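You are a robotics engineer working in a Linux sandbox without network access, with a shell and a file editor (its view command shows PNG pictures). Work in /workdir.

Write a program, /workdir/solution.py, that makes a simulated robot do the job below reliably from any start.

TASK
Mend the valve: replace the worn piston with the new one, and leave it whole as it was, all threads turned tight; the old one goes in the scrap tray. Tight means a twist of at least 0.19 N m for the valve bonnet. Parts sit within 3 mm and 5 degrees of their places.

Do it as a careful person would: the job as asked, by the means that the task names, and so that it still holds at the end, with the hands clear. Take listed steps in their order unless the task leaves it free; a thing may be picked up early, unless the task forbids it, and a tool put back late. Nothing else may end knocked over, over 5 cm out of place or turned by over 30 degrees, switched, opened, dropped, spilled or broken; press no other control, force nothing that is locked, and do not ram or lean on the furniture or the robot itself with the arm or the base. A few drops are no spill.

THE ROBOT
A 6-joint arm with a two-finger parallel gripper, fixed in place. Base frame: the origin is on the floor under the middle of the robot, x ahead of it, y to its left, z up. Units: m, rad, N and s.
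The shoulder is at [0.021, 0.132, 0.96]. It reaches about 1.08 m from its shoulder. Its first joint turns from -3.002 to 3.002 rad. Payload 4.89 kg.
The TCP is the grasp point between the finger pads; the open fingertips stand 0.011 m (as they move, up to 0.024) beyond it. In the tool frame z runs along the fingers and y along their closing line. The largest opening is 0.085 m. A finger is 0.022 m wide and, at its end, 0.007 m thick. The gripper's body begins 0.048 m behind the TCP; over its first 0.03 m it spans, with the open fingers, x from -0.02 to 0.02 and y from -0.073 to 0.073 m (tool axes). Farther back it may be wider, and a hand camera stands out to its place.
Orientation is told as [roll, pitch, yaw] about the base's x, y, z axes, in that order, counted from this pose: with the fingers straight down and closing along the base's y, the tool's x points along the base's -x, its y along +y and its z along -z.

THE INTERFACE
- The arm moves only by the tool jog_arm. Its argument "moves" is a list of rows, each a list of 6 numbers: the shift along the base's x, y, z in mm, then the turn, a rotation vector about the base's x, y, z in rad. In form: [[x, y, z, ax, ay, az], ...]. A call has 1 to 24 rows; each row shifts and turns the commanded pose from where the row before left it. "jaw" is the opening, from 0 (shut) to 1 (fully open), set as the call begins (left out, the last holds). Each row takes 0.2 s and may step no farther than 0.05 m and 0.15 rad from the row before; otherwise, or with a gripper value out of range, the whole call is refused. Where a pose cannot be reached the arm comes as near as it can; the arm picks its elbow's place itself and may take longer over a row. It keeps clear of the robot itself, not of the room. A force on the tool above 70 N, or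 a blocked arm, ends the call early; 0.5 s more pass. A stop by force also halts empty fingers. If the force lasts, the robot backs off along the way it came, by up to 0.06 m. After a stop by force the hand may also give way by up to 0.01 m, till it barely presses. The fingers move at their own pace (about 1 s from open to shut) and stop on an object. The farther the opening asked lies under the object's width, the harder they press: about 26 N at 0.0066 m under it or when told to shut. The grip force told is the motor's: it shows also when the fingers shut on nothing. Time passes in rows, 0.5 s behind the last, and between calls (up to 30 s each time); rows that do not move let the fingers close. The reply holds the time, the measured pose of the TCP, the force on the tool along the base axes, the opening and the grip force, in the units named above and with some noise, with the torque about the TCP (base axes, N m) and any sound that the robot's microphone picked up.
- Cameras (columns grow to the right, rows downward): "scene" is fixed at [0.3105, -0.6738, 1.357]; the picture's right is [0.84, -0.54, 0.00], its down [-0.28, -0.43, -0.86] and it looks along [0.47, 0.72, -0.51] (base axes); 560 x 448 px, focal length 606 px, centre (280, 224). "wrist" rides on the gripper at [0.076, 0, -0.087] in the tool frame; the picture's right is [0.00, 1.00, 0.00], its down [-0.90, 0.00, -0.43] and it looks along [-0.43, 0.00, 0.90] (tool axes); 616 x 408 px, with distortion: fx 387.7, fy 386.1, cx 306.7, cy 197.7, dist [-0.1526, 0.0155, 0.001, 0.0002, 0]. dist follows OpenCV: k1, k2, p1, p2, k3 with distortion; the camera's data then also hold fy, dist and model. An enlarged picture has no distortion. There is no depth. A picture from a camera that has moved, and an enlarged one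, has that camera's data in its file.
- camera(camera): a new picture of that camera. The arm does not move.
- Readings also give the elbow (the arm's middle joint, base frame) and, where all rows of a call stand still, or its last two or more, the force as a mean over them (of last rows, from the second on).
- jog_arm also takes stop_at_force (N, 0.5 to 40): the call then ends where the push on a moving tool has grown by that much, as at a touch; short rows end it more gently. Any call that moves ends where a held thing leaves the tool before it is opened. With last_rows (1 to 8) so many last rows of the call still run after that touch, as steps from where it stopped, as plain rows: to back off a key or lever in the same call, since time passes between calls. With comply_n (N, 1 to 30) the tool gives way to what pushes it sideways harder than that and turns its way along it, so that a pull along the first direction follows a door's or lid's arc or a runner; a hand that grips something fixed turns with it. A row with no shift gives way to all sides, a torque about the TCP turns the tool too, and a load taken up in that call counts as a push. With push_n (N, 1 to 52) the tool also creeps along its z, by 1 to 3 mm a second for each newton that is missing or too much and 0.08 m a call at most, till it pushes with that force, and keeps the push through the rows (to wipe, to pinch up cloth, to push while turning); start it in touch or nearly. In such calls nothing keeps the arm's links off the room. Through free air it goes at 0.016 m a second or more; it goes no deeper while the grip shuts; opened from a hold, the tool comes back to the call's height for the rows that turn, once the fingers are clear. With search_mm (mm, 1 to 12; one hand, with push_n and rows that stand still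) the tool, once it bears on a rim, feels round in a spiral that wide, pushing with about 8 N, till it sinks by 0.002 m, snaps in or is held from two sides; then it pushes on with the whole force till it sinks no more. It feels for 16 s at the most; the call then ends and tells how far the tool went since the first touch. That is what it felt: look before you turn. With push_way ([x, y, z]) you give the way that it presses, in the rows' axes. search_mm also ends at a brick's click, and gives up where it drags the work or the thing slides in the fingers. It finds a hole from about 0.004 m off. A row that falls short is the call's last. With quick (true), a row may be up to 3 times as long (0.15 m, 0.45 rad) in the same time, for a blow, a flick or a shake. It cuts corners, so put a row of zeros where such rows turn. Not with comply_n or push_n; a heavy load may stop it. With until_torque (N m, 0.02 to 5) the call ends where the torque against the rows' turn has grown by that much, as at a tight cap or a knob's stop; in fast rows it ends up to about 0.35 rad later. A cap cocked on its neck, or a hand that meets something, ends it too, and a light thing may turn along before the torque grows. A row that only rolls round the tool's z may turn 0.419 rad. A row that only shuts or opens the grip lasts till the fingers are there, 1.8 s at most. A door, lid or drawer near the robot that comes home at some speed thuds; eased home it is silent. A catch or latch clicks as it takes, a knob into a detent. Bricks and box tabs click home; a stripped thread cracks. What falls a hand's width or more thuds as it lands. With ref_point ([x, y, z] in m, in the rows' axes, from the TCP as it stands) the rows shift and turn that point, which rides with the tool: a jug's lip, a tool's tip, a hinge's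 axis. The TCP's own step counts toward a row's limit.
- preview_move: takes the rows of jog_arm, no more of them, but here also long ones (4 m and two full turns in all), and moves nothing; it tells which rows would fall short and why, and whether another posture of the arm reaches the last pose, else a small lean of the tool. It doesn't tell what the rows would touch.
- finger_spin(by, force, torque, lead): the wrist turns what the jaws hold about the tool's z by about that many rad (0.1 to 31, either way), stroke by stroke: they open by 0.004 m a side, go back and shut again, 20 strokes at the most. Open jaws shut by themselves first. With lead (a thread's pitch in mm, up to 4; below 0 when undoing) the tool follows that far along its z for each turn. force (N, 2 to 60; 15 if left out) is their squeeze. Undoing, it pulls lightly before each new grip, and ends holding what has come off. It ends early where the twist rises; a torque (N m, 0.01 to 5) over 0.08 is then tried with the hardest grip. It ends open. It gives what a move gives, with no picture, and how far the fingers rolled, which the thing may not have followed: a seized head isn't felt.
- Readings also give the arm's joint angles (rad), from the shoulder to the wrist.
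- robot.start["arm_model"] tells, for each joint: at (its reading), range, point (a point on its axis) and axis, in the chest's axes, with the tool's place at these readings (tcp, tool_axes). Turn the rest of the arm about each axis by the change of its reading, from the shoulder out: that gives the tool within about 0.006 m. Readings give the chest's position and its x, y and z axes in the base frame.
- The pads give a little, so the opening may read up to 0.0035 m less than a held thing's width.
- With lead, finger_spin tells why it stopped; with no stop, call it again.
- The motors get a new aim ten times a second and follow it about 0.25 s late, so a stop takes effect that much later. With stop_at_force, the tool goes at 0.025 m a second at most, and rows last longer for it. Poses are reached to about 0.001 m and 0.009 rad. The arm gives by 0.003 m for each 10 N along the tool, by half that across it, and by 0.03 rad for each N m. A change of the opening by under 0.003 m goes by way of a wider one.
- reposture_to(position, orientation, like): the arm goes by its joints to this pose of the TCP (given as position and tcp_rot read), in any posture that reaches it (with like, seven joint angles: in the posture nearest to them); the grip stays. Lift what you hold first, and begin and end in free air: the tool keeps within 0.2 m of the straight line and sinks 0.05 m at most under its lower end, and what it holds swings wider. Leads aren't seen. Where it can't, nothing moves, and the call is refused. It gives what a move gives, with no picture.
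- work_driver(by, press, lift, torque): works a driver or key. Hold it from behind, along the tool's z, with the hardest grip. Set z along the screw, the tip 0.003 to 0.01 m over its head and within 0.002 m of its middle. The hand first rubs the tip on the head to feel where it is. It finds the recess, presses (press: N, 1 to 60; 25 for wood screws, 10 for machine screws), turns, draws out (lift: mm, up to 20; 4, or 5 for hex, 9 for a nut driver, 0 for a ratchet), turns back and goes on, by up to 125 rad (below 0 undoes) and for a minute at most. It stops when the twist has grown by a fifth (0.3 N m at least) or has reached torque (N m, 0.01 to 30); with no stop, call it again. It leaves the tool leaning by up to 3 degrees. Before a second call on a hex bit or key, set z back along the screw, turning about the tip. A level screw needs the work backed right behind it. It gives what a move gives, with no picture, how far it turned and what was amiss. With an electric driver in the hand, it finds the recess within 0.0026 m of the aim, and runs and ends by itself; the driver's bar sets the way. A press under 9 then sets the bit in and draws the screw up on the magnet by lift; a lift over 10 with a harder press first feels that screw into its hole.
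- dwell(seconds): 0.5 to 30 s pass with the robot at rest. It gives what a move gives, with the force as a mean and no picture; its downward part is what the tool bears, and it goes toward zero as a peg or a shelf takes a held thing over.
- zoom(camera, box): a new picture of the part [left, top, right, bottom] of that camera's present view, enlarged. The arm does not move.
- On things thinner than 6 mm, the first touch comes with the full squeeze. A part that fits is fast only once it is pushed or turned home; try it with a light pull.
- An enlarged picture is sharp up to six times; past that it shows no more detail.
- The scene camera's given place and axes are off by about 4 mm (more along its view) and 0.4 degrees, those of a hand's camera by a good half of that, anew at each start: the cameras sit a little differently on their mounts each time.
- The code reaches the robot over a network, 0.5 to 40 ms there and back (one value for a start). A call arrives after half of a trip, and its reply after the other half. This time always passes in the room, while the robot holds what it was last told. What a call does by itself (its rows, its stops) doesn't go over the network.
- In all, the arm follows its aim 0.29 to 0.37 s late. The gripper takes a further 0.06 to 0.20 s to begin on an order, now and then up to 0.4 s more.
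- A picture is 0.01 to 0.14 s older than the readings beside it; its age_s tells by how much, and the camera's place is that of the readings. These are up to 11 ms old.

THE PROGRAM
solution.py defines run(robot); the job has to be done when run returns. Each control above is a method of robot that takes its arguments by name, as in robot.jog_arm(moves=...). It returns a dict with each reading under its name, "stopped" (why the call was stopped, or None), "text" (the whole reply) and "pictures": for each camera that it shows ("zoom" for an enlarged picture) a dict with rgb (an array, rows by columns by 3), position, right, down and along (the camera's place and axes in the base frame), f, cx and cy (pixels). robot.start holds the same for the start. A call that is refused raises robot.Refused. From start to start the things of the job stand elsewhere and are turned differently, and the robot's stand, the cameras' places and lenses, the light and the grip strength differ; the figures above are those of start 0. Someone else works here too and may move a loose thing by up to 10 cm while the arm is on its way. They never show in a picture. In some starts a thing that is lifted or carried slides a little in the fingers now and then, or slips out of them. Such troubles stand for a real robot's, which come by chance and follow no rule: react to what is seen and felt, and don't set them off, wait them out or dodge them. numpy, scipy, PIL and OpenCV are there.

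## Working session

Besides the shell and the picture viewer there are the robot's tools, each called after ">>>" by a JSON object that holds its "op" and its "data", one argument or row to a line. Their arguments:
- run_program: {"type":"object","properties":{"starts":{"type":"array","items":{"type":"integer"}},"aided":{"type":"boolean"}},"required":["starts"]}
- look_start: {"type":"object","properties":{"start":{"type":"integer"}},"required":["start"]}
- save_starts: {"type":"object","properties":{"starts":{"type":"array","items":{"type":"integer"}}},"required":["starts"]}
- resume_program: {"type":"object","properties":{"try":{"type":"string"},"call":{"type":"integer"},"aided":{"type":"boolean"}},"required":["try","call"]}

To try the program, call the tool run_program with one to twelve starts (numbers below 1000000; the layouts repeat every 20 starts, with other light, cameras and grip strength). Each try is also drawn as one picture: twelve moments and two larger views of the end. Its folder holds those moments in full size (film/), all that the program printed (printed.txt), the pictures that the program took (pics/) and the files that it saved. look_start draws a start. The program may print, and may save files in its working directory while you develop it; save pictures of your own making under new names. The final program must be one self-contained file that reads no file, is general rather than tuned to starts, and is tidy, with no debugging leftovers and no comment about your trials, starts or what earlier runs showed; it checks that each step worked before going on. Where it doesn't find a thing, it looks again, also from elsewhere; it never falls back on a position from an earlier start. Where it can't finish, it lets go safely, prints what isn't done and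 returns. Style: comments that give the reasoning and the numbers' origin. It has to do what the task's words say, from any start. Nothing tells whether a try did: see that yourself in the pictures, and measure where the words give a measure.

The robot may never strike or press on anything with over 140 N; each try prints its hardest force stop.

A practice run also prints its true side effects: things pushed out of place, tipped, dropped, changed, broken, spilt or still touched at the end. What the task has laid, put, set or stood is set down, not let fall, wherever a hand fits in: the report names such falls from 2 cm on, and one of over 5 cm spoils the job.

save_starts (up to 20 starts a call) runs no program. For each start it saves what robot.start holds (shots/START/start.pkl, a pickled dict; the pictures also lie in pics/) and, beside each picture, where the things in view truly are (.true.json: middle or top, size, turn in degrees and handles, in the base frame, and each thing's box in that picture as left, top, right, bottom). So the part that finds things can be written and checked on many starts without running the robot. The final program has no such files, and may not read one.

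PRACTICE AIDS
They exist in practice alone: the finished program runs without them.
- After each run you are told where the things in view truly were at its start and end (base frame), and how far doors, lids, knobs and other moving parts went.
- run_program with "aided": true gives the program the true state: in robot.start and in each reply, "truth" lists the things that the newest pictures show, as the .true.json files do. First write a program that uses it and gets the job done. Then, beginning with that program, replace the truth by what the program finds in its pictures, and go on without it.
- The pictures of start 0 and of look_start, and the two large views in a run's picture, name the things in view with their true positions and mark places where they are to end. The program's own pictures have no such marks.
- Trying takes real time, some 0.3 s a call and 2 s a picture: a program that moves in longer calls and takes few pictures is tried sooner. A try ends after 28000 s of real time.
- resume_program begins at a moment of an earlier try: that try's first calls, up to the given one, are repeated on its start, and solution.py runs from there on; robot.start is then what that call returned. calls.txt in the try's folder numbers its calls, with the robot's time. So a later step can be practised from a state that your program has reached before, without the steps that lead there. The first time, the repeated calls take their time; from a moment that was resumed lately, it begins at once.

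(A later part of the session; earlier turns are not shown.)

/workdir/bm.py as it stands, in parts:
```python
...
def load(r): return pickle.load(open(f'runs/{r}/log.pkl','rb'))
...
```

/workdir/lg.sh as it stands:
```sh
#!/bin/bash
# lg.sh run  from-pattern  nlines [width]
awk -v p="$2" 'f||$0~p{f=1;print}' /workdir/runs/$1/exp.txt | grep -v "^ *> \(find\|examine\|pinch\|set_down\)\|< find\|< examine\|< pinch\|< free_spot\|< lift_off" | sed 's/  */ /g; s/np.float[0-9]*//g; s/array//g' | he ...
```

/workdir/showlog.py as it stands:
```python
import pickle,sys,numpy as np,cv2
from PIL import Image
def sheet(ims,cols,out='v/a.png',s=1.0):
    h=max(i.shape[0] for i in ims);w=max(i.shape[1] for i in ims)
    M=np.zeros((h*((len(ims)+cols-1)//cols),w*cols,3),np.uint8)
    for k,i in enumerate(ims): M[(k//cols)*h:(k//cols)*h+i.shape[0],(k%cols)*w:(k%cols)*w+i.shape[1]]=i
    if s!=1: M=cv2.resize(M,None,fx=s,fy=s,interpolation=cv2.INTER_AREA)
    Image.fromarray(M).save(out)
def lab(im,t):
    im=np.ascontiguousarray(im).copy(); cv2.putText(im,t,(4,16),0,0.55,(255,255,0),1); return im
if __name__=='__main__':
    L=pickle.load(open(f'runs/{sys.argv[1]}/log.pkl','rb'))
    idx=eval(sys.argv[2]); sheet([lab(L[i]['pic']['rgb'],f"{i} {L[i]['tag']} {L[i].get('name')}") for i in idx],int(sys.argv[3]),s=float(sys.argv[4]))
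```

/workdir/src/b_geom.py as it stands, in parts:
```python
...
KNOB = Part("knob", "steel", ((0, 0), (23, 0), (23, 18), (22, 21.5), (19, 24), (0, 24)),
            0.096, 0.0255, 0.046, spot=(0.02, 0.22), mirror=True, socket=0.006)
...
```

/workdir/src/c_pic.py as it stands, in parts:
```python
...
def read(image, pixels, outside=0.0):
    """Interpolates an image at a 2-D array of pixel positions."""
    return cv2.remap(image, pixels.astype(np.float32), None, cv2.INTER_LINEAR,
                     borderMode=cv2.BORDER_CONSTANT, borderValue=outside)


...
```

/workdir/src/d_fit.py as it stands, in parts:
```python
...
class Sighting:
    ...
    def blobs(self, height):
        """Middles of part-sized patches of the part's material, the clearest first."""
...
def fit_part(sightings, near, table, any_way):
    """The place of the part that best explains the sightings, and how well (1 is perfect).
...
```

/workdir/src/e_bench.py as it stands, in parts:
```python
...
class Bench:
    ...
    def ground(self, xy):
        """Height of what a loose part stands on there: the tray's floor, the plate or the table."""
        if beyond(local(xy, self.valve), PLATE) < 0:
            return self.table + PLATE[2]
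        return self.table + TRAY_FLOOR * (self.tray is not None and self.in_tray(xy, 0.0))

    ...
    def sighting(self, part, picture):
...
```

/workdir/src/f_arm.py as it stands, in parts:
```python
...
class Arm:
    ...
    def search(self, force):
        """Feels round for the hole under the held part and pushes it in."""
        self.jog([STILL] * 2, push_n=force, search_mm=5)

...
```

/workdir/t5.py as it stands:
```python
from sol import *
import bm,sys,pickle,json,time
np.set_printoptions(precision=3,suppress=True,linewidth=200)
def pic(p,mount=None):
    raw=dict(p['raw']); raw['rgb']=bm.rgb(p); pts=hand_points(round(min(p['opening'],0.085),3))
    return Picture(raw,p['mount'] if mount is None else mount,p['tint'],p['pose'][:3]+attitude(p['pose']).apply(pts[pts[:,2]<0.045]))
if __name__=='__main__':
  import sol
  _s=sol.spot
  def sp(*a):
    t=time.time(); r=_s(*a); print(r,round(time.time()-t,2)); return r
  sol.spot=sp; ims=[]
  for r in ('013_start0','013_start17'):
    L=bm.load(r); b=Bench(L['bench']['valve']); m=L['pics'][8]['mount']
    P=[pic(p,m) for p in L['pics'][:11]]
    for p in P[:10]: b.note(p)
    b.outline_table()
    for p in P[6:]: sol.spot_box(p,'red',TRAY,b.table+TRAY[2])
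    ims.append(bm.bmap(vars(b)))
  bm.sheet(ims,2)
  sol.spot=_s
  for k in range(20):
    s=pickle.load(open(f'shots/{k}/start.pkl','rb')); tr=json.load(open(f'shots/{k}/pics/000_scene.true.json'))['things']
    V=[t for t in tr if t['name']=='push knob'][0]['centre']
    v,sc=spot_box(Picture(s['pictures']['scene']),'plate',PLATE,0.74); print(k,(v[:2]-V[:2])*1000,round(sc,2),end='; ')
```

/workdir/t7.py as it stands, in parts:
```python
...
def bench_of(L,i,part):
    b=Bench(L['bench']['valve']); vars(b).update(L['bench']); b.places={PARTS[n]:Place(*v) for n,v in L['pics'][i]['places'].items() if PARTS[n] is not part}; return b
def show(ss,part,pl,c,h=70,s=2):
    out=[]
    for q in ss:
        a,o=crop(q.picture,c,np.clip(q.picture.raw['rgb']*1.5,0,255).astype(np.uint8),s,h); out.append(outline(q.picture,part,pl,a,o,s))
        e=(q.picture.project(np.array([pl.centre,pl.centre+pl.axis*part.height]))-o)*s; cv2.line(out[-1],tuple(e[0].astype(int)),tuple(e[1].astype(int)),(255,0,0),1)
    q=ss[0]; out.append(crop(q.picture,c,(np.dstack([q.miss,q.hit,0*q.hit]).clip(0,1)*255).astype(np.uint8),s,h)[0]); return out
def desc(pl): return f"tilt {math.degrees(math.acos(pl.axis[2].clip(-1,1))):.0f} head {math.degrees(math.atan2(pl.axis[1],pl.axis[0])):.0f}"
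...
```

```bash
cd /workdir && grep -n "DROP spring" -A60 runs/015_start13/exp.txt | grep -v "^[0-9]*- *> \(find\|examine\)" | sed 's/  */ /g' | cut -c1-150 | head -40; cat t7.py bm.py
```

```text
174: DROP spring row 2 of 11 V+ [-0.068 0.007 0.106]
175- X carry [0.615 0.02 0.7782 0. 0. 0. ] Slipped() | t305.4 p[ 0.6721 -0.0432 0.8471 0.002 -0.003 0. ] o0.0373 F[-0.9, -0.2, 0.5] Tz-0.01
176- X lay_out Slipped() | t305.4 p[ 0.6721 -0.0432 0.8471 0.002 -0.003 0. ] o0.0373 F[-0.9, -0.2, 0.5] Tz-0.01
177- > after_slip 
178- pic 33 [ 0.6266 -0.22 1.1015 0.004 0.002 0. ]
179- pic 34 [0.5404 0.2316 1.1014 0.004 0.002 0. ]
180- > lift_off spring
181- < lift_off = False | t320.6 p[0.5404 0.2316 1.1014 0.004 0.002 0. ] o0.0851 F[-0.2, 0.2, 0.4] Tz-0.03
182- > fetch spring
185- pic 35 [ 0.6708 -0.0415 0.9114 0.004 0.002 0. ]
186- fit spring 1 up P([ 0.6943 -0.0328 0.7542] tilt 0 head 0) q 0.20
187- pic 36 [ 0.6789 -0.0893 0.8886 0.55 -0.004 0.002 ]
188- pic 37 [ 0.6257 -0.0096 0.9023 0.002 -0.354 0.003 ]
189- pic 38 [ 0.6788 0.0686 0.8896 -0.548 -0.004 0.006 ]
190- fit spring 4 any P([0.6923 0.0439 0.7573] tilt 27 head -78) q 0.32
191- pic 39 [ 0.606 -0.0433 1.1018 0.003 -0.005 -0.004 ]
193- pic 40 [ 0.6803 0.0448 0.9112 0.002 -0.003 -0.004 ]
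194- fit spring 1 up P([0.6956 0.0444 0.7542] tilt 0 head 0) q 0.26
195- pic 41 [ 0.6825 -0.0296 0.8876 0.547 -0.002 0.002 ]
196- pic 42 [ 0.6299 0.0504 0.9019 0.003 -0.353 0.002 ]
197- pic 43 [ 0.6827 0.1305 0.889 -0.548 0.001 0.005 ]
198- fit spring 4 any P([0.6938 0.0471 0.7552] tilt 11 head -84) q 0.33
200- pic 44 [ 0.6835 -0.1466 0.9125 0.001 -0.002 0.002 ]
201- fit spring 1 up P([ 0.6947 -0.1494 0.7542] tilt 0 head 0) q 0.29
202- pic 45 [ 0.6829 -0.2297 0.889 0.552 -0.003 -0.005 ]
203- pic 46 [ 0.6312 -0.148 0.9016 0. -0.354 0.004 ]
204- pic 47 [ 0.6832 -0.0707 0.8897 -0.549 0. 0.003 ]
205- fit spring 4 any P([ 0.6935 -0.15 0.7562] tilt 17 head 103) q 0.32
207- pic 48 [ 0.7799 -0.1488 0.9123 0.004 -0.005 0.002 ]
208- fit spring 1 up P([ 0.769 -0.1471 0.7606] tilt 0 head 0) q 0.33
209- pic 49 [ 0.7838 -0.2285 0.8898 0.554 -0.007 -0.007 ]
210- pic 50 [ 0.7297 -0.1484 0.9021 0.004 -0.356 0.005 ]
211- pic 51 [ 0.7816 -0.0684 0.8896 -0.548 -0.002 -0.002 ]
212- fit spring 4 any P([ 0.7733 -0.1475 0.7553] tilt 78 head 152) q 0.25
213- pic 52 [ 0.6956 0.1512 1.1012 -0.002 -0.002 -0.001 ]
215- pic 53 [ 0.7778 0.055 0.9117 0.005 -0.003 -0.002 ]
216- fit spring 1 up P([0.7703 0.0477 0.7606] tilt 0 head 0) q 0.27
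217- pic 54 [ 0.7835 -0.0301 0.8887 0.553 0. 0.002 ]
218- pic 55 [ 0.7309 0.0511 0.9025 0.002 -0.349 0.003 ]
219- pic 56 [ 0.7818 0.1309 0.89 -0.544 -0.004 0. ]
from t5 import *
from t3 import crop,outline,COL
from t2 import NAME
PARTS={p.name:p for p in NAME.values()}; TRUE={p:n for n,p in NAME.items()}
def bench_of(L,i,part):
    b=Bench(L['bench']['valve']); vars(b).update(L['bench']); b.places={PARTS[n]:Place(*v) for n,v in L['pics'][i]['places'].items() if PARTS[n] is not part}; return b
def show(ss,part,pl,c,h=70,s=2):
    out=[]
    for q in ss:
        a,o=crop(q.picture,c,np.clip(q.picture.raw['rgb']*1.5,0,255).astype(np.uint8),s,h); out.append(outline(q.picture,part,pl,a,o,s))
        e=(q.picture.project(np.array([pl.centre,pl.centre+pl.axis*part.height]))-o)*s; cv2.line(out[-1],tuple(e[0].astype(int)),tuple(e[1].astype(int)),(255,0,0),1)
    q=ss[0]; out.append(crop(q.picture,c,(np.dstack([q.miss,q.hit,0*q.hit]).clip(0,1)*255).astype(np.uint8),s,h)[0]); return out
def desc(pl): return f"tilt {math.degrees(math.acos(pl.axis[2].clip(-1,1))):.0f} head {math.degrees(math.atan2(pl.axis[1],pl.axis[0])):.0f}"
if __name__=='__main__':
  ims=[]
  for r,i,part in (('014_start9',46,SPRING),):
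    L=bm.load(r); b=bench_of(L,i,part); t=L['pics'][i]['truth'][TRUE[part]]; t0=time.time()
    ss=[b.sighting(part,pic(p)) for p in L['pics'][i:i+4]]; t1=time.time(); bl=ss[0].blobs(b.table+0.02); print(bl,t)
    pl,q=fit_part(ss,bl[0],b.table,True); print((pl.centre-t['centre'])*1000,desc(pl),q,t1-t0,time.time()-t1); ims+=show(ss,part,pl,t['centre'])
    for k in (31,32): print(b.sighting(part,pic(L['pics'][k])).blobs(b.table+0.02))
  for r in ('014_start7','014_start1','014_start17'):
    L=bm.load(r)
    for part in (SPRING,KNOB,ROSE,BONNET,NEW):
      c=[k for k,p in enumerate(L['pics']) if TRUE[part] in p['truth'] and p['truth'][TRUE[part]]['centre'][2]<0.78 and p['pose'][2]<0.93 and abs(p['pose'][3:]).max()<0.1 and np.linalg.norm(p['pose'][:2]-p['truth'][TRUE[part]]['centre'][:2])<0.01]
      i=c[0]; b=bench_of(L,i,part); t=L['pics'][i]['truth'][TRUE[part]]; s=b.sighting(part,pic(L['pics'][i])); bl=s.blobs(b.table+0.02)
      pl,q=fit_part([s],bl[0],b.table,False); print(r,part.name,len(bl),(pl.centre-t['centre'])*1000,round(q,2))
      if part is SPRING and r[-1]=='7' and r[-2]!='1': ims+=show([s],part,pl,t['centre'])
  bm.sheet(ims,5)
import pickle,sys,numpy as np,cv2
from showlog import sheet,lab
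def load(r): return pickle.load(open(f'runs/{r}/log.pkl','rb'))
def rgb(p): return cv2.imdecode(p['raw']['rgb'],cv2.IMREAD_UNCHANGED)
def bmap(b):
    b=dict(b); b['viewed']=b['views']>0.5; b['bare']=b['bare']/np.maximum(b['views'],1)>0.5
    im=np.zeros(b['bare'].shape+(3,),np.uint8); im[b['viewed']]=(70,70,70); im[b['top']]=(0,110,0); im[b['bare']&b['top']]=(120,200,120); im[b['bare']&~b['top']]=(200,200,0)
    im[...,2]=np.maximum(im[...,2],b['leaflet']/0.27*255); return cv2.resize(im,None,fx=1.9,fy=1.9,interpolation=cv2.INTER_NEAREST)
if __name__=='__main__':
    L=load(sys.argv[1]); ims=[lab(rgb(L['pics'][i]),str(i)) for i in eval(sys.argv[2])]
    sheet(ims+[bmap(L['bench'])],int(sys.argv[3]),s=float(sys.argv[4]))
```

```bash
cd /workdir && for d in runs/014_* runs/015_*; do grep -B3 "> after_slip" $d/exp.txt | grep -v DROP | grep "X carry\|X lift\|X set_down\|X insert\|X lay\|X pinch\|X unscrew\|X screw\|X stand\|X fetch" | head -0; python - $d <<'E'
import sys,re
L=open(sys.argv[1]+'/exp.txt').read().split('\n')
import pickle,numpy as np
b=pickle.load(open(sys.argv[1]+'/log.pkl','rb'))['bench']
V=b['valve'] if b else None
for i,l in enumerate(L):
    if '> after_slip' in l:
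        pre=L[max(0,i-6):i]
        if any('DROP' in p for p in pre): continue
        x=[p.strip() for p in pre if p.strip().startswith('X')]
        st=[p.strip() for p in L[:i] if p.startswith('> ')][-1]
        m=re.search(r't([\d.]+) p\[([^\]]*)\]',x[0]); p=np.array(m.group(2).split(),float)
        ex=[q.strip()[:110] for q in pre if '!!' in q]
        print(sys.argv[1][5:], st, '|', x[0].split()[1], 't',m.group(1), 'V+',np.round(p[:3]-V[:3],3), ex[-1:] and ex[-1][:70])
E
done
```

```text
014_start1 > put_on bonnet | carry t 334.3 V+ [-0.002 -0.005  0.14 ] !! ['stopped in row 18: the held thing left the tool; the commanded po
014_start15 > take_off bonnet | carry t 163.2 V+ [-0.133  0.16   0.052] !! ['stopped in row 15: the held thing left the tool; the commanded po
014_start7 > put_on new piston | carry t 263.8 V+ [-0.033  0.003  0.154] !! ['stopped in row 9: the held thing left the tool; the commanded pos
014_start8 > put_on bonnet | search t 460.5 V+ [0.002 0.003 0.122] !! ['the tool went since the first touch: [0.0009, 0.0031, 0.0]', 'sto
014_start9 > put_on spring | carry t 274.1 V+ [-0.031  0.     0.14 ] !! ['stopped in row 11: the held thing left the tool; the commanded po
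015_start4 > take_off knob | carry t 66.8 V+ [-0.086  0.001  0.117] !! ['stopped in row 9: the held thing left the tool; the commanded pos
015_start4 > put_on new piston | carry t 696.4 V+ [-0.091 -0.111  0.082] !! ['stopped in row 8: the held thing left the tool; the commanded pos
015_start7 > put_on bonnet | carry t 1131.7 V+ [-0.049  0.039  0.135] !! ['stopped in row 13: the held thing left the tool; the commanded po
015_start7 > put_on rose | carry t 1384.2 V+ [-0.121  0.041  0.064] !! ['stopped in row 23: the held thing left the tool; the commanded po
015_start8 > put_on spring | carry t 816.4 V+ [-0.072  0.017  0.094] []
015_start9 > scrap | carry t 333.1 V+ [-0.054 -0.136  0.119] !! ['stopped in row 13: the held thing left the tool; the commanded po
```

```bash
cd /workdir && python - <<'E'
import bm,numpy as np
for r,name in (('015_start13','valve spring'),('015_start1','valve spring'),('015_start6','valve spring'),('015_start9','worn piston'),('015_start10','new piston')):
    L=bm.load(r); V=L['bench']['valve']; last=None
    print(r,V)
    for i,p in enumerate(L['pics']):
        t=p['truth'].get(name)
        if t is not None and (last is None or np.abs(t['centre']-last).max()>0.003): print('  ',i,np.round(t['centre']-V[:3],3),t['tilt'],t['yaw']); last=t['centre']
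E
python bm.py 015_start13 "[33,34,39,52]" 3 0.7; ls runs/015_start13 runs/015_start13/film
```

```text
015_start13 [ 7.40415044e-01 -5.01042852e-02  7.41155969e-01  1.92537733e-04]
   30 [-0.     0.     0.072] 0 -90.0
runs/015_start13:
calls.txt
exp.txt
film
film.png
log.pkl
pics
printed.txt
solution.py

runs/015_start13/film:
00_0s.png
01_27s.png
02_64s.png
03_86s.png
04_146s.png
05_201s.png
06_283s.png
07_366s.png
08_506s.png
09_634s.png
10_838s.png
11_906s.pngTraceback (most recent call last):
  File "<stdin>", line 7, in <module>
TypeError: unsupported operand type(s) for -: 'list' and 'list'
```

View /workdir/runs/015_start13/film.png

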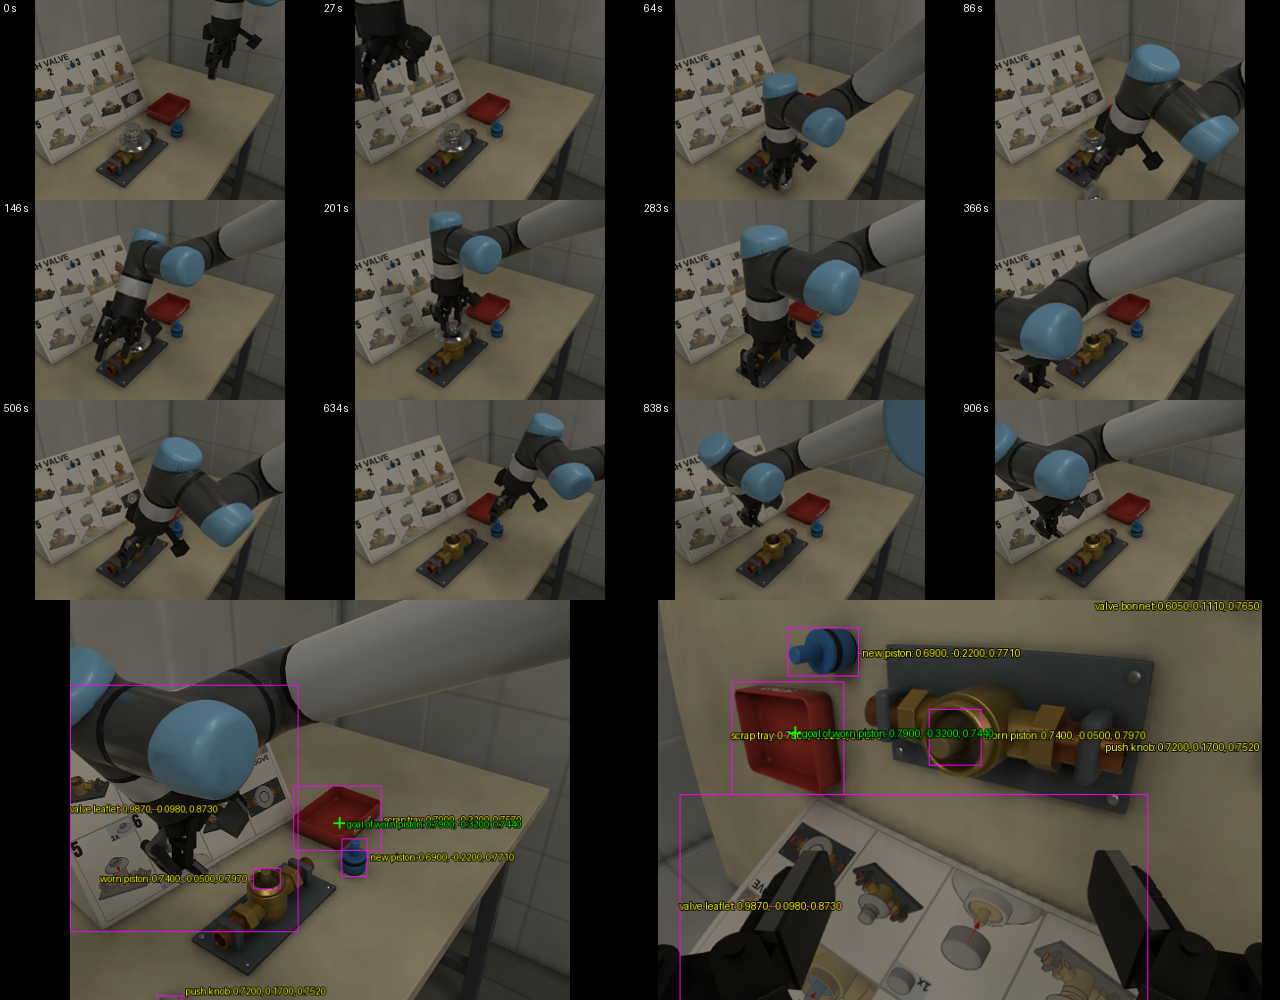

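```bash
cd /workdir && python - <<'E'
import bm,numpy as np
for r,name in (('015_start13','valve spring'),('015_start1','valve spring'),('015_start6','valve spring'),('015_start9','worn piston'),('015_start10','new piston')):
    L=bm.load(r); V=L['bench']['valve']; last=None
    print(r,V)
    for i,p in enumerate(L['pics']):
        t=p['truth'].get(name)
        if t is not None and (last is None or np.abs(np.array(t['centre'])-last).max()>0.003): print('  ',i,np.round(t['centre']-V[:3],3),t['tilt'],t['yaw']); last=t['centre']
L=bm.load('015_start13'); print([i for i,p in enumerate(L['pics']) if p['pose'][2]>1.05 and i>32])
E
python bm.py 015_start13 "[i for i,p in enumerate(L['pics']) if p['pose'][2]>1.05 and i>38][:11]" 4 0.5
```

```text
015_start13 [ 7.40415044e-01 -5.01042852e-02  7.41155969e-01  1.92537733e-04]
   30 [-0.     0.     0.072] 0 -90.0
015_start1 [ 8.40572365e-01 -3.09179424e-04  7.40511594e-01 -1.35865382e-04]
   40 [-0.001  0.     0.072] 0 -90.0
015_start6 [ 0.89018274  0.04983409  0.74057936 -0.00270028]
   27 [-0.     0.     0.072] 0 -90.0
015_start9 [ 0.84040816 -0.05030971  0.74060069  0.00449345]
   22 [-0.     0.     0.056] 0 -90.0
   32 [-0.127 -0.074  0.02 ] 90 -87.0
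   44 [-0.19   0.211  0.03 ] 0 -9.0
015_start10 [6.90647530e-01 3.90607629e-05 7.40820214e-01 4.51621809e-03]
   0 [-0.168 -0.107  0.03 ] 0 -158.0
   50 [-0.261 -0.753 -0.72 ] 90 166.0
[33, 34, 39, 52, 65, 78, 91, 104, 109, 122, 135]
```

View /workdir/v/a.png

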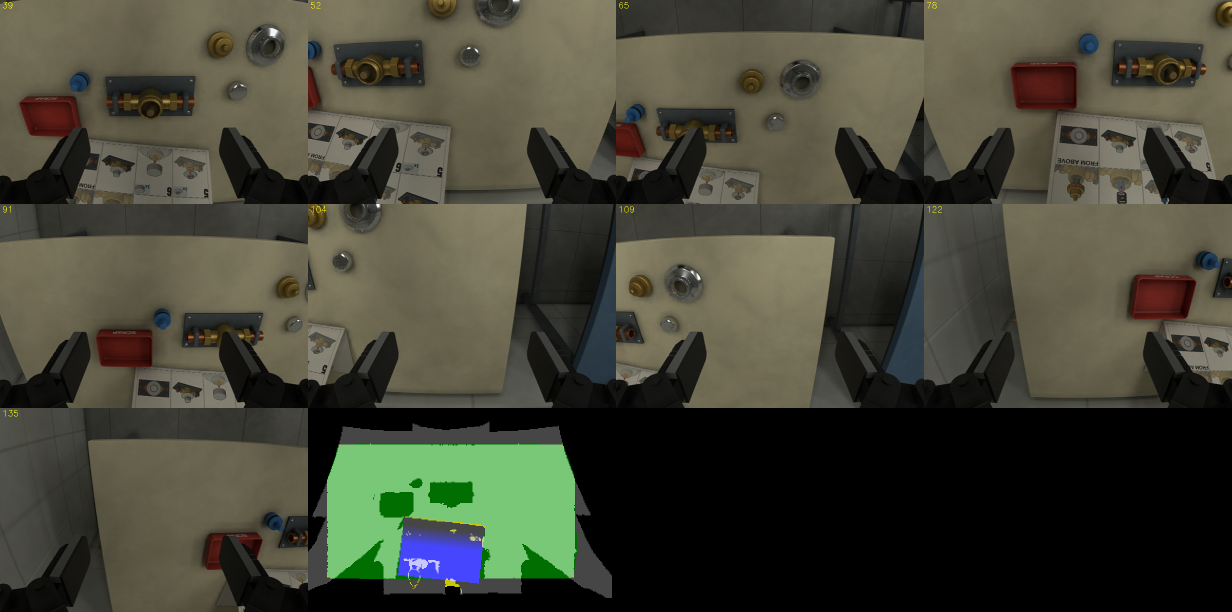

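```bash
cd /workdir && ./lg.sh 015_start7 "DROP knob row 6" 200 170 | grep -v "^ pic\|fit .* up" | head -90
```

```text
 DROP knob row 6 of 21 V+ [-0.071 0.082 0.095]
 X carry [0.77 0.12 0.7663 0. 0. 0. ] Slipped() | t68.0 p[ 0.7192 -0.0181 0.8358 -0.002 0. 0. ] o0.0585 F[0.0, -0.8, 0.2] Tz0.02
 X lay_out Slipped() | t68.0 p[ 0.7192 -0.0181 0.8358 -0.002 0. 0. ] o0.0585 F[0.0, -0.8, 0.2] Tz0.02
 > after_slip 
 > lift_off knob
 > fetch knob
 fit knob 4 any P([0.555 0.0416 0.7608] tilt 28 head 153) q 0.56
 TRUE knob err mm [-2. -0.4 -2.2] tilt 83 yaw 147.0
 > stand_up knob P([0.555 0.0416 0.7608] tilt 28 head 153)
 grips 45 ([ 0.5528 0.0427 0.7747 0. -0.1745 -0.4696],0.0460,0.3098) cpu 0.1
 < feel 0.7747 8 = False | t128.6 p[ 0.5518 0.0431 0.7749 -0.002 -0.173 -0.47 ] o0.0702 F[-0.2, 0.4, 0.3] Tz0.0
 < shut_on 0.0460 = False | t132.0 p[ 0.553 0.0425 0.7751 -0.002 -0.175 -0.47 ] o0.0238 F[-0.1, -0.9, 0.5] Tz0.03
 fit knob 4 any P([0.554 0.0373 0.7608] tilt 28 head 162) q 0.56
 TRUE knob err mm [-1. -0.7 -2.2] tilt 83 yaw 150.0
 > stand_up knob P([0.554 0.0373 0.7608] tilt 28 head 162)
 grips 45 ([ 0.5517 0.0381 0.7748 0. -0.1745 -0.3199],0.0460,0.3179) cpu 0.1
 < feel 0.7748 8 = False | t169.4 p[ 0.5513 0.0379 0.7752 -0.004 -0.173 -0.318 ] o0.0702 F[-0.3, 0.0, -0.4] Tz-0.02
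 < shut_on 0.0460 = False | t171.1 p[ 0.5513 0.0375 0.7753 0.005 -0.174 -0.321 ] o0.0233 F[-0.5, -0.7, 0.2] Tz0.04
 fit knob 4 any P([0.5538 0.0329 0.7607] tilt 26 head 167) q 0.54
 TRUE knob err mm [-2.2 -1.1 -2.3] tilt 83 yaw 159.0
 > stand_up knob P([0.5538 0.0329 0.7607] tilt 26 head 167)
 grips 45 ([ 0.5538 0.0329 0.7749 0. 0. -0.2289],0.0460,0.4529) cpu 0.1
 < feel 0.7749 8 = False | t202.0 p[ 0.5541 0.0334 0.7755 0.002 0.004 -0.225 ] o0.0703 F[-0.2, 0.4, 0.3] Tz-0.04
 < shut_on 0.0460 = False | t203.7 p[ 0.5541 0.0334 0.7756 0.002 0.004 -0.225 ] o0.023 F[-0.1, -0.7, 0.1] Tz0.02
 fit knob 4 any P([0.5524 0.0283 0.7621] tilt 34 head -151) q 0.53
 TRUE knob err mm [-2.6 -1.7 -0.9] tilt 83 yaw 164.0
 > stand_up knob P([0.5524 0.0283 0.7621] tilt 34 head -151)
 grips 45 ([ 0.5503 0.0271 0.776 0. -0.1745 0.5108],0.0460,0.4145) cpu 0.1
 < feel 0.7760 8 = False | t239.3 p[ 0.5505 0.0281 0.777 0. -0.174 0.511 ] o0.0699 F[-0.2, -0.1, 0.4] Tz-0.01
 < shut_on 0.0460 = False | t242.0 p[ 0.5501 0.0265 0.7762 0. -0.174 0.511 ] o0.0237 F[0.0, -0.3, 1.0] Tz0.01
 fit knob 4 any P([0.5649 0.032 0.7627] tilt 37 head 159) q 0.58
 TRUE knob err mm [-0.1 -3. -0.3] tilt 90 yaw -151.0
 > stand_up knob P([0.5649 0.032 0.7627] tilt 37 head 159)
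 grips 45 ([ 0.5626 0.0329 0.7766 0. -0.1745 -0.3717],0.0460,0.4734) cpu 0.1
 < feel 0.7766 8 = False | t280.5 p[ 0.5632 0.0342 0.7783 0.003 -0.171 -0.372 ] o0.0702 F[-0.3, 0.9, -0.8] Tz-0.02
 < shut_on 0.0460 = True | t283.5 p[ 0.5624 0.0329 0.7768 -0.003 -0.176 -0.372 ] o0.0476 F[-0.9, -0.1, 1.4] Tz-0.01
 < feel 0.7794 25 = False | t284.4 p[ 0.5632 0.0333 0.7803 -0.003 -0.176 -0.372 ] o0.0476 F[-0.5, -0.6, 0.2] Tz-0.03
 DROP knob row 17 of 22 V+ [-0.131 0.246 0.041]
 X carry [0.66 0.15 0.7654 0. 0.4734 1.5708] Slipped() | t291.4 p[0.659 0.1456 0.7815 0.002 0.434 1.452 ] o0.0603 F[0.4, 0.2, -0.6] Tz-0.02
 X stand_up Slipped() | t291.4 p[0.659 0.1456 0.7815 0.002 0.434 1.452 ] o0.0603 F[0.4, 0.2, -0.6] Tz-0.02
 X fetch Slipped() | t291.4 p[0.659 0.1456 0.7815 0.002 0.434 1.452 ] o0.0603 F[0.4, 0.2, -0.6] Tz-0.02
 > after_slip 
 < feel 0.7658 3 = True | t294.1 p[0.659 0.1457 0.7812 0. 0.434 1.452 ] o0.0236 F[-0.4, -1.2, 0.9] Tz0.02
 > lift_off knob
 > fetch knob
 fit knob 4 any P([0.6584 0.117 0.7632] tilt 84 head 173) q 0.70
 TRUE knob err mm [0.4 0. 0.2] tilt 83 yaw -94.0
 > stand_up knob P([0.6584 0.117 0.7632] tilt 84 head 173)
 grips 45 ([ 0.6474 0.1184 0.7759 0. -0.5236 -0.1288],0.0460,0.9439) cpu 0.1
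 < feel 0.7759 8 = False | t337.9 p[ 0.6472 0.1183 0.7753 -0.002 -0.523 -0.126 ] o0.0706 F[0.5, 0.8, 0.4] Tz-0.01
 < shut_on 0.0460 = True | t340.3 p[ 0.6471 0.1183 0.7754 -0.002 -0.523 -0.126 ] o0.0458 F[0.4, -0.2, 0.9] Tz-0.01
 < feel 0.7794 25 = False | t341.1 p[ 0.6462 0.1182 0.7795 -0.002 -0.523 -0.126 ] o0.0458 F[-0.3, -1.5, -1.1] Tz0.03
 < carry [0.66 0.15 0.7651 0. 0.9439 1.5708] = None | t350.0 p[0.6578 0.154 0.7911 0.007 0.944 1.574 ] o0.0458 F[-0.5, 0.3, -0.7] Tz-0.05
 HELD knob [ 0.3 -0.3 1.3] tilt 1
 < feel 0.7451 3 = True | t352.7 p[0.6589 0.1543 0.765 0.005 0.944 1.572 ] o0.0458 F[0.3, 0.7, 0.9] Tz0.0
 fit knob 4 any P([0.6592 0.1421 0.7522] tilt 1 head 173) q 0.80
 TRUE knob err mm [ 0.2 -0.9 0.2] tilt 0 yaw 22.0
 < feel 0.7657 8 = False | t392.4 p[ 0.6599 0.1419 0.7664 -0.003 -0.002 0.002 ] o0.07 F[-0.3, -0.3, 1.0] Tz0.0
 < shut_on 0.0460 = True | t396.5 p[ 0.6602 0.1423 0.7658 -0.004 -0.002 -0.005 ] o0.0456 F[0.1, 0.1, 0.2] Tz-0.01
 > lay_out 
 < carry [0.77 0.12 0.7667 0. 0. 0. ] = None | t400.8 p[ 0.7683 0.1232 0.7793 0. -0.007 0.005 ] o0.0456 F[0.1, 0.5, -0.6] Tz0.02
 HELD knob [-1.5 -0.2 -0.8] tilt 0
 < feel 0.7467 3 = True | t402.6 p[ 0.7685 0.1243 0.766 0. -0.007 0.005 ] o0.0456 F[-0.3, -1.3, 0.9] Tz0.02
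 TRUE knob err mm [ 0.9 -0.3 0.8] tilt 0 yaw 23.0
> take_off rose
 > lift_off rose
 < feel 0.8468 8 = False | t415.7 p[ 0.7914 -0.1002 0.8467 0. -0.002 0.005 ] o0.0739 F[0.8, 0.3, 0.8] Tz-0.02
 < shut_on 0.0500 = True | t418.7 p[ 0.7899 -0.0998 0.8469 -0.004 0.007 -0.005 ] o0.0501 F[0.7, -0.3, 0.0] Tz-0.02
 < feel 0.8814 25 = False | t421.6 p[ 0.7901 -0.0998 0.8812 -0.004 0.007 -0.005 ] o0.0501 F[0.5, 0.5, -1.0] Tz-0.02
 > lay_out 
 < carry [0.655 0.18 0.7808 0. 0. 0. ] = None | t429.9 p[ 0.6541 0.1822 0.7937 0.005 -0.002 0.003 ] o0.0501 F[-1.4, 1.1, -0.7] Tz0.02
 HELD rose [-0.2 -0.3 -0.2] tilt 1
 < feel 0.7608 3 = True | t431.7 p[ 0.654 0.1829 0.7808 0.003 -0.002 0.003 ] o0.0501 F[0.1, 0.4, 0.2] Tz0.01
 TRUE rose err mm [ 0.2 -0.5 1.3] tilt 0 yaw -90.0
> take_off bonnet
 > lift_off bonnet
 < feel 0.8408 8 = False | t446.9 p[ 0.7905 -0.0999 0.8402 0.004 0.005 0.005 ] o0.0619 F[-0.2, 0.1, -0.5] Tz0.02
 < shut_on 0.0380 = True | t448.3 p[ 0.7906 -0.0999 0.8403 0.002 0.003 0.005 ] o0.0379 F[0.0, -1.1, 0.4] Tz0.01
 > unscrew 
 < shut_on 0.0380 = True | t453.6 p[ 0.7906 -0.0997 0.8404 -0.002 0.004 -2.599 ] o0.038 F[-2.1, 2.6, 0.5] Tz-0.03
 < shut_on 0.0380 = True | t463.5 p[ 0.7902 -0.0998 0.8417 -0.002 -0.002 -2.595 ] o0.0377 F[-0.2, -0.3, -0.2] Tz0.01
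 < shut_on 0.0380 = True | t472.6 p[ 0.7902 -0.0999 0.8429 -0.002 -0.002 -2.6 ] o0.0376 F[0.5, -0.8, 0.7] Tz0.02
 < shut_on 0.0380 = True | t482.6 p[ 0.7899 -0.1 0.8443 -0.002 -0.002 -2.597 ] o0.0375 F[-0.7, 1.4, 0.7] Tz-0.01
 < feel 0.8554 8 = False | t486.9 p[ 0.7909 -0.1008 0.8535 -0.002 -0.001 2.604 ] o0.0375 F[1.0, 0.0, -1.2] Tz-0.01
 < feel 0.8708 25 = False | t490.7 p[ 0.7898 -0.0999 0.8682 0.001 0.002 0.002 ] o0.0375 F[-0.4, 0.0, -1.2] Tz0.01
 > lay_out 
 DROP bonnet row 13 of 16 V+ [-0.137 0.162 0.049]
 X carry [0.655 0.06 0.7808 0. 0. 0. ] Slipped() | t496.8 p[0.6534 0.0621 0.7898 0. 0. 0.002 ] o0.0505 F[0.0, -0.8, 0.8] Tz-0.02
 X lay_out Slipped() | t496.8 p[0.6534 0.0621 0.7898 0. 0. 0.002 ] o0.0505 F[0.0, -0.8, 0.8] Tz-0.02
 > after_slip 
```

```bash
cd /workdir && ./lg.sh 015_start7 "DROP spring row 5" 200 170 | grep -v "fit .* up\|^ X" | head -48; grep -h "fit knob 4\|^ *pic" runs/015_start7/exp.txt | grep -B4 "fit knob 4" | grep -v "^--" | awk '/pic/{l=l" "$2} /fit/{print l; l=""}'; cat t5.py; grep -n "def crop" -A12 t3.py; grep -n "def outline" -A10 t3.py
```

```text
 DROP spring row 5 of 9 V+ [-0.154 0.093 0.053]
 > after_slip 
 pic 64 [ 0.6137 -0.0655 1.1033 -0.002 0. 0.009 ]
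 > lift_off spring
 > fetch spring
 pic 65 [ 0.6335 -0.0038 0.9141 -0.002 0. 0.011 ]
 pic 66 [ 0.5691 -0.0026 1.1021 -0.002 0. 0.009 ]
 pic 67 [ 0.7169 -0.0177 0.9129 -0.002 0. 0.009 ]
 pic 68 [ 0.7168 -0.0961 0.8919 0.552 -0.003 0.009 ]
 pic 69 [ 0.6655 -0.0167 0.9033 0.004 -0.352 0.003 ]
 pic 70 [ 0.7176 0.0627 0.8898 -0.548 0.002 0.007 ]
 fit spring 4 any P([ 0.7218 -0.0183 0.7529] tilt 90 head -77) q 0.69
 TRUE spring err mm [0.8 0.7 0.9] tilt 90 yaw 9.0
 > stand_up spring P([ 0.7218 -0.0183 0.7529] tilt 90 head -77)
 grips 108 ([ 0.7185 -0.004 0.7684 0. 0.3491 1.7945],0.0260,1.0821) cpu 0.3
 < feel 0.7684 8 = False | t672.1 p[ 0.7187 -0.0029 0.7709 -0.005 0.347 1.791 ] o0.0507 F[-0.5, -0.5, 4.4] Tz0.02
 < shut_on 0.0260 = True | t676.2 p[ 0.7205 -0.0028 0.7739 -0.003 0.354 1.789 ] o0.0258 F[2.4, 6.5, 22.5] Tz-0.1
 < feel 0.7777 25 = False | t677.1 p[ 0.7196 -0.0031 0.7744 0.004 0.353 1.796 ] o0.0252 F[3.0, 7.1, 14.5] Tz0.01
 < carry [0.755 0.21 0.7601 0. 1.0821 1.5708] = None | t683.3 p[ 0.7555 0.2101 0.7732 -0.005 1.086 1.566 ] o0.0224 F[-0.6, 0.2, -0.9] Tz0.0
 HELD spring [ -0.5 -11.8 -3.6] tilt 134
 < feel 0.7399 3 = True | t685.0 p[ 0.7554 0.2101 0.7628 -0.005 1.086 1.566 ] o0.0224 F[0.1, -0.4, 0.1] Tz0.0
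 pic 71 [ 0.7549 0.2101 0.911 0.002 0.002 -0.002 ]
 pic 72 [ 0.6941 0.2105 1.1024 0.002 0.002 -0.002 ]
 pic 73 [ 0.7437 0.1662 0.9127 0.002 0.002 -0.002 ]
 pic 74 [ 0.7447 0.0861 0.8875 0.548 0. -0.002 ]
 pic 75 [ 0.6937 0.1659 0.9018 0.005 -0.349 -0.003 ]
 pic 76 [ 0.7454 0.2455 0.8882 -0.548 -0.005 -0.004 ]
 fit spring 4 any P([0.7481 0.1625 0.7538] tilt 85 head -105) q 0.79
 TRUE spring err mm [ 0.1 -0.5 0.8] tilt 90 yaw -15.0
 > stand_up spring P([0.7481 0.1625 0.7538] tilt 85 head -105)
 grips 108 ([0.7533 0.1814 0.7657 0. 0.6981 1.3025],0.0260,1.0821) cpu 0.1
 < feel 0.7657 8 = False | t726.8 p[ 0.7511 0.1816 0.7663 -0.005 0.7 1.3 ] o0.0503 F[-0.2, -0.4, 0.8] Tz-0.02
 < shut_on 0.0260 = True | t729.1 p[0.7527 0.1816 0.7658 0.01 0.698 1.311 ] o0.0249 F[0.0, 0.8, 0.0] Tz0.0
 < feel 0.7901 25 = False | t731.4 p[0.7534 0.1818 0.7906 0.01 0.698 1.311 ] o0.0249 F[0.5, 0.6, -0.7] Tz-0.01
 < carry [0.755 0.205 0.7613 0. 1.0821 1.5708] = None | t735.4 p[ 0.7555 0.2057 0.7943 -0.012 1.082 1.56 ] o0.0249 F[0.2, -0.9, 0.8] Tz0.0
 HELD spring [-0.5 -0.1 -1.6] tilt 112
 < feel 0.7413 3 = True | t738.5 p[ 0.7556 0.2054 0.7616 -0.012 1.082 1.56 ] o0.0249 F[-0.2, 0.4, 0.9] Tz0.0
 pic 77 [ 0.7555 0.2052 0.9127 0.002 0.002 -0.004 ]
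 pic 78 [ 0.7554 0.0952 0.8909 0.551 0.003 -0.007 ]
 pic 79 [ 0.703 0.1754 0.9027 0.004 -0.347 -0.007 ]
 pic 80 [ 0.7543 0.2545 0.8897 -0.55 -0.001 -0.006 ]
 fit spring 4 any P([0.7561 0.1752 0.7534] tilt 93 head -90) q 0.79
 TRUE spring err mm [0.1 0.2 0.4] tilt 90 yaw 1.0
 > stand_up spring P([0.7561 0.1752 0.7534] tilt 87 head 90)
 grips 108 ([ 0.7561 0.1864 0.7678 0. -0.5236 -1.5652],0.0260,0.9986) cpu 0.1
 < feel 0.7678 8 = False | t776.5 p[ 0.755 0.1861 0.7682 -0.007 -0.525 -1.557 ] o0.0497 F[0.0, 0.0, -0.2] Tz-0.03
 < shut_on 0.0260 = True | t779.1 p[ 0.7555 0.1871 0.7685 0.004 -0.522 -1.562 ] o0.0247 F[0.5, -1.0, -1.2] Tz-0.03
 < feel 0.7708 25 = False | t780.0 p[ 0.7554 0.1872 0.7715 0.004 -0.522 -1.562 ] o0.0247 F[-0.6, 0.6, 0.9] Tz-0.01
 19 20 21 22
 23 24 25 26
 27 28 29 30
 31 32 33 34
 35 36 37 38
 40 41 42 43
 44 45 46 47
from sol import *
import bm,sys,pickle,json,time
np.set_printoptions(precision=3,suppress=True,linewidth=200)
def pic(p,mount=None):
    raw=dict(p['raw']); raw['rgb']=bm.rgb(p); pts=hand_points(round(min(p['opening'],0.085),3))
    return Picture(raw,p['mount'] if mount is None else mount,p['tint'],p['pose'][:3]+attitude(p['pose']).apply(pts[pts[:,2]<0.045]))
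if __name__=='__main__':
  import sol
  _s=sol.spot
  def sp(*a):
    t=time.time(); r=_s(*a); print(r,round(time.time()-t,2)); return r
  sol.spot=sp; ims=[]
  for r in ('013_start0','013_start17'):
    L=bm.load(r); b=Bench(L['bench']['valve']); m=L['pics'][8]['mount']
    P=[pic(p,m) for p in L['pics'][:11]]
    for p in P[:10]: b.note(p)
    b.outline_table()
    for p in P[6:]: sol.spot_box(p,'red',TRAY,b.table+TRAY[2])
    ims.append(bm.bmap(vars(b)))
  bm.sheet(ims,2)
  sol.spot=_s
  for k in range(20):
    s=pickle.load(open(f'shots/{k}/start.pkl','rb')); tr=json.load(open(f'shots/{k}/pics/000_scene.true.json'))['things']
    V=[t for t in tr if t['name']=='push knob'][0]['centre']
    v,sc=spot_box(Picture(s['pictures']['scene']),'plate',PLATE,0.74); print(k,(v[:2]-V[:2])*1000,round(sc,2),end='; ')
4:def crop(pic,c,img,s=4,h=55):
5-    u,v=pic.project(np.array(c)); u,v=int(u),int(v)
6-    im=np.pad(img,((h,h),(h,h),(0,0)))[v:v+2*h,u:u+2*h]
7-    return cv2.resize(im,None,fx=s,fy=s,interpolation=cv2.INTER_NEAREST),(u-h,v-h)
8-def outline(pic,part,place,im,o,s=4,col=(0,255,0)):
9-    P=(pic.project(part_points(part,place,0.0007))-o+0.5)*s
10-    m=np.zeros(im.shape[:2],np.uint8)
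11-    for u,v in P: cv2.circle(m,(int(round(u)),int(round(v))),1,1,-1)
12-    m=cv2.morphologyEx(m,cv2.MORPH_CLOSE,np.ones((5,5),np.uint8))
13-    cs,_=cv2.findContours(m,cv2.RETR_EXTERNAL,cv2.CHAIN_APPROX_NONE); cv2.drawContours(im,cs,-1,col,1); return im
14-if __name__=='__main__':
15-    ims=[]
16-    for r,idx in (('runs/011_start16',(27,31,35,43)),('runs/011_start7',(31,))):
8:def outline(pic,part,place,im,o,s=4,col=(0,255,0)):
9-    P=(pic.project(part_points(part,place,0.0007))-o+0.5)*s
10-    m=np.zeros(im.shape[:2],np.uint8)
11-    for u,v in P: cv2.circle(m,(int(round(u)),int(round(v))),1,1,-1)
12-    m=cv2.morphologyEx(m,cv2.MORPH_CLOSE,np.ones((5,5),np.uint8))
13-    cs,_=cv2.findContours(m,cv2.RETR_EXTERNAL,cv2.CHAIN_APPROX_NONE); cv2.drawContours(im,cs,-1,col,1); return im
14-if __name__=='__main__':
15-    ims=[]
16-    for r,idx in (('runs/011_start16',(27,31,35,43)),('runs/011_start7',(31,))):
17-        L,lever,v,m,tint=setup(r)
18-        for i in idx:
```

```bash
cd /workdir && cat > t8.py <<'E'
from t7 import *
def case(r,i,part,n=4,anyway=True,h=70,s=2):
    L=bm.load(r); b=bench_of(L,i,part); t=L['pics'][i+n-1]['truth'][TRUE[part]]; t0=time.time()
    ss=[b.sighting(part,pic(p)) for p in L['pics'][i:i+n]]; bl=[x for x in ss[0].blobs(b.table+0.02) if np.linalg.norm(x-t['centre'][:2])<0.04]
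    near=bl[0] if bl else np.array(t['centre'][:2])
    pl,q=fit_part(ss,near,b.table if anyway else b.ground(near),anyway)
    print(r,i,part.name,'err',np.round((pl.centre-t['centre'])*1000,1),desc(pl),'true',t['tilt'],t['yaw'],'q %.2f'%q,'t %.1f'%(time.time()-t0),'' if bl else 'NOBLOB')
    return show(ss,part,pl,t['centre'],h,s)
if __name__=='__main__':
    ims=[]
    for i in (19,35,40): ims+=case('015_start7',i,KNOB,h=60)
    bm.sheet(ims,5)
E
python t8.py
```

```text
015_start7 19 knob err [-2.  -0.4 -2.2] tilt 28 head 153 true 83 147.0 q 0.56 t 18.7 
015_start7 35 knob err [-0.1 -3.  -0.3] tilt 37 head 159 true 90 -151.0 q 0.58 t 20.5 
015_start7 40 knob err [0.4 0.  0.2] tilt 84 head 173 true 83 -94.0 q 0.70 t 16.7 
```

View /workdir/v/a.png

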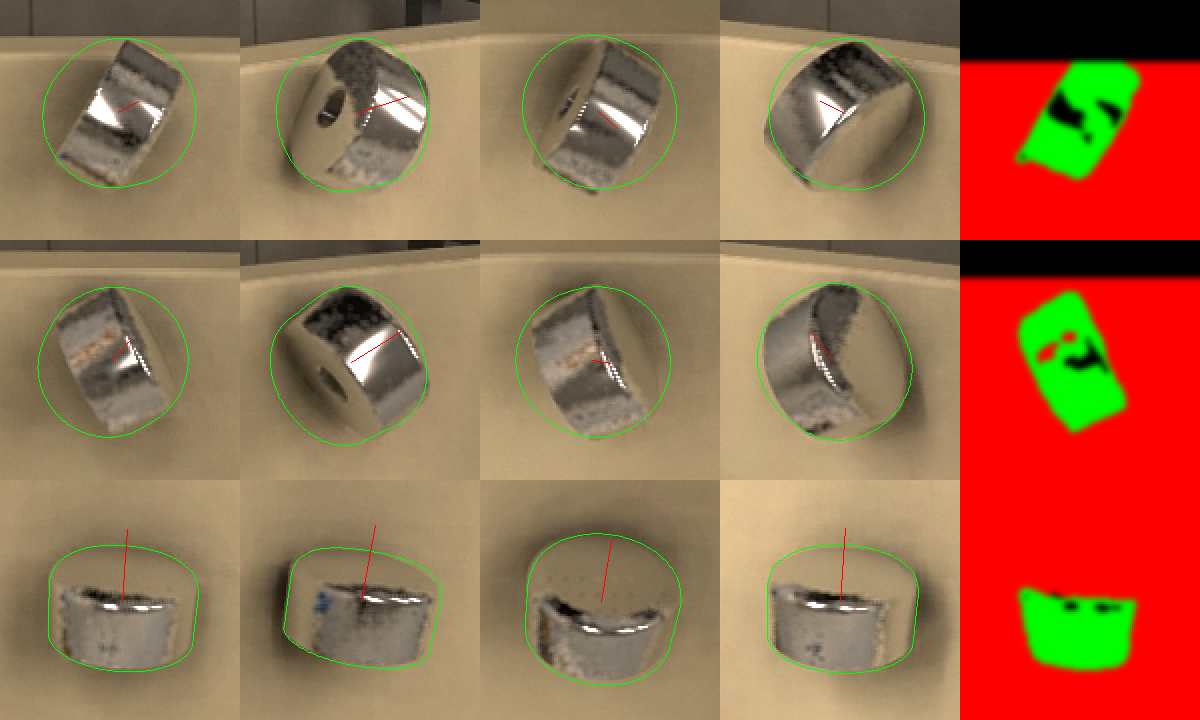

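```bash
cd /workdir && nproc && cat > cases.py <<'E'
import glob,re,pickle,numpy as np,sys
import bm
TR={"knob": "push knob", "rose": "chrome rose", "bonnet": "valve bonnet", "spring": "valve spring","worn piston": "worn piston", "new piston": "new piston"}
out=[]
for d in sorted(glob.glob('runs/01[4-9]_*')+glob.glob('runs/0[2-9]*')):
    try: L=bm.load(d[5:])
    except Exception: continue
    last=None
    for l in open(d+'/exp.txt'):
        l=l.strip()
        if l.startswith('pic '): last=int(l.split()[1])
        m=re.match(r'fit (.*) (\d) (any|up) P\(\[([^\]]*)\] tilt (\d+) head (\S+)\) q (\S+)',l)
        if m:
            n=int(m.group(2)); c=np.array(m.group(4).split(),float); t=L['pics'][last]['truth'].get(TR[m.group(1)])
            out.append(dict(run=d[5:],i=last-n+1,n=n,part=m.group(1),c=c,tilt=int(m.group(5)),q=float(m.group(7)),t=t,V=L['bench']['valve']))
pickle.dump(out,open('cases.pkl','wb'))
if __name__=='__main__':
  for c in out:
    if c['n']>1 and c['t'] and np.linalg.norm(c['c'][:2]-c['t']['centre'][:2])<0.04 and c['run']>=sys.argv[1]:
        e=(c['c']-c['t']['centre'])*1000; bad=np.abs(e).max()>2.5 or min(abs(c['tilt']-c['t']['tilt']),abs(180-c['tilt']-c['t']['tilt']) if c['part']=='spring' else 999)>9
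        if bad: print(c['run'],c['i'],c['part'],np.round(e,1),c['tilt'],c['t']['tilt'],c['q'],np.round(c['t']['centre']-c['V'][:3],3))
  print(len([c for c in out if c['n']>1 and c['t'] and np.linalg.norm(c['c'][:2]-c['t']['centre'][:2])<0.04]))
E
python cases.py 015
```

```text
2
015_start1 153 spring [-15.3   1.7 -20.3] 44 0 0.01 [-0.001  0.     0.072]
015_start6 153 spring [-14.    1.9 -16. ] 42 0 0.0 [-0.     0.     0.072]
015_start7 19 knob [-2.  -0.4 -2.2] 28 83 0.56 [-0.233  0.142  0.022]
015_start7 23 knob [-1.  -0.7 -2.2] 28 83 0.56 [-0.235  0.138  0.022]
015_start7 27 knob [-2.2 -1.1 -2.3] 26 83 0.54 [-0.234  0.134  0.022]
015_start7 31 knob [-2.6 -1.7 -0.9] 34 83 0.53 [-0.235  0.13   0.022]
015_start7 35 knob [-0.1 -3.  -0.3] 37 90 0.58 [-0.225  0.135  0.022]
015_start7 95 new piston [ -5.1  -3.3 -27. ] 171 25 0.59 [0.007 0.004 0.09 ]
126
```

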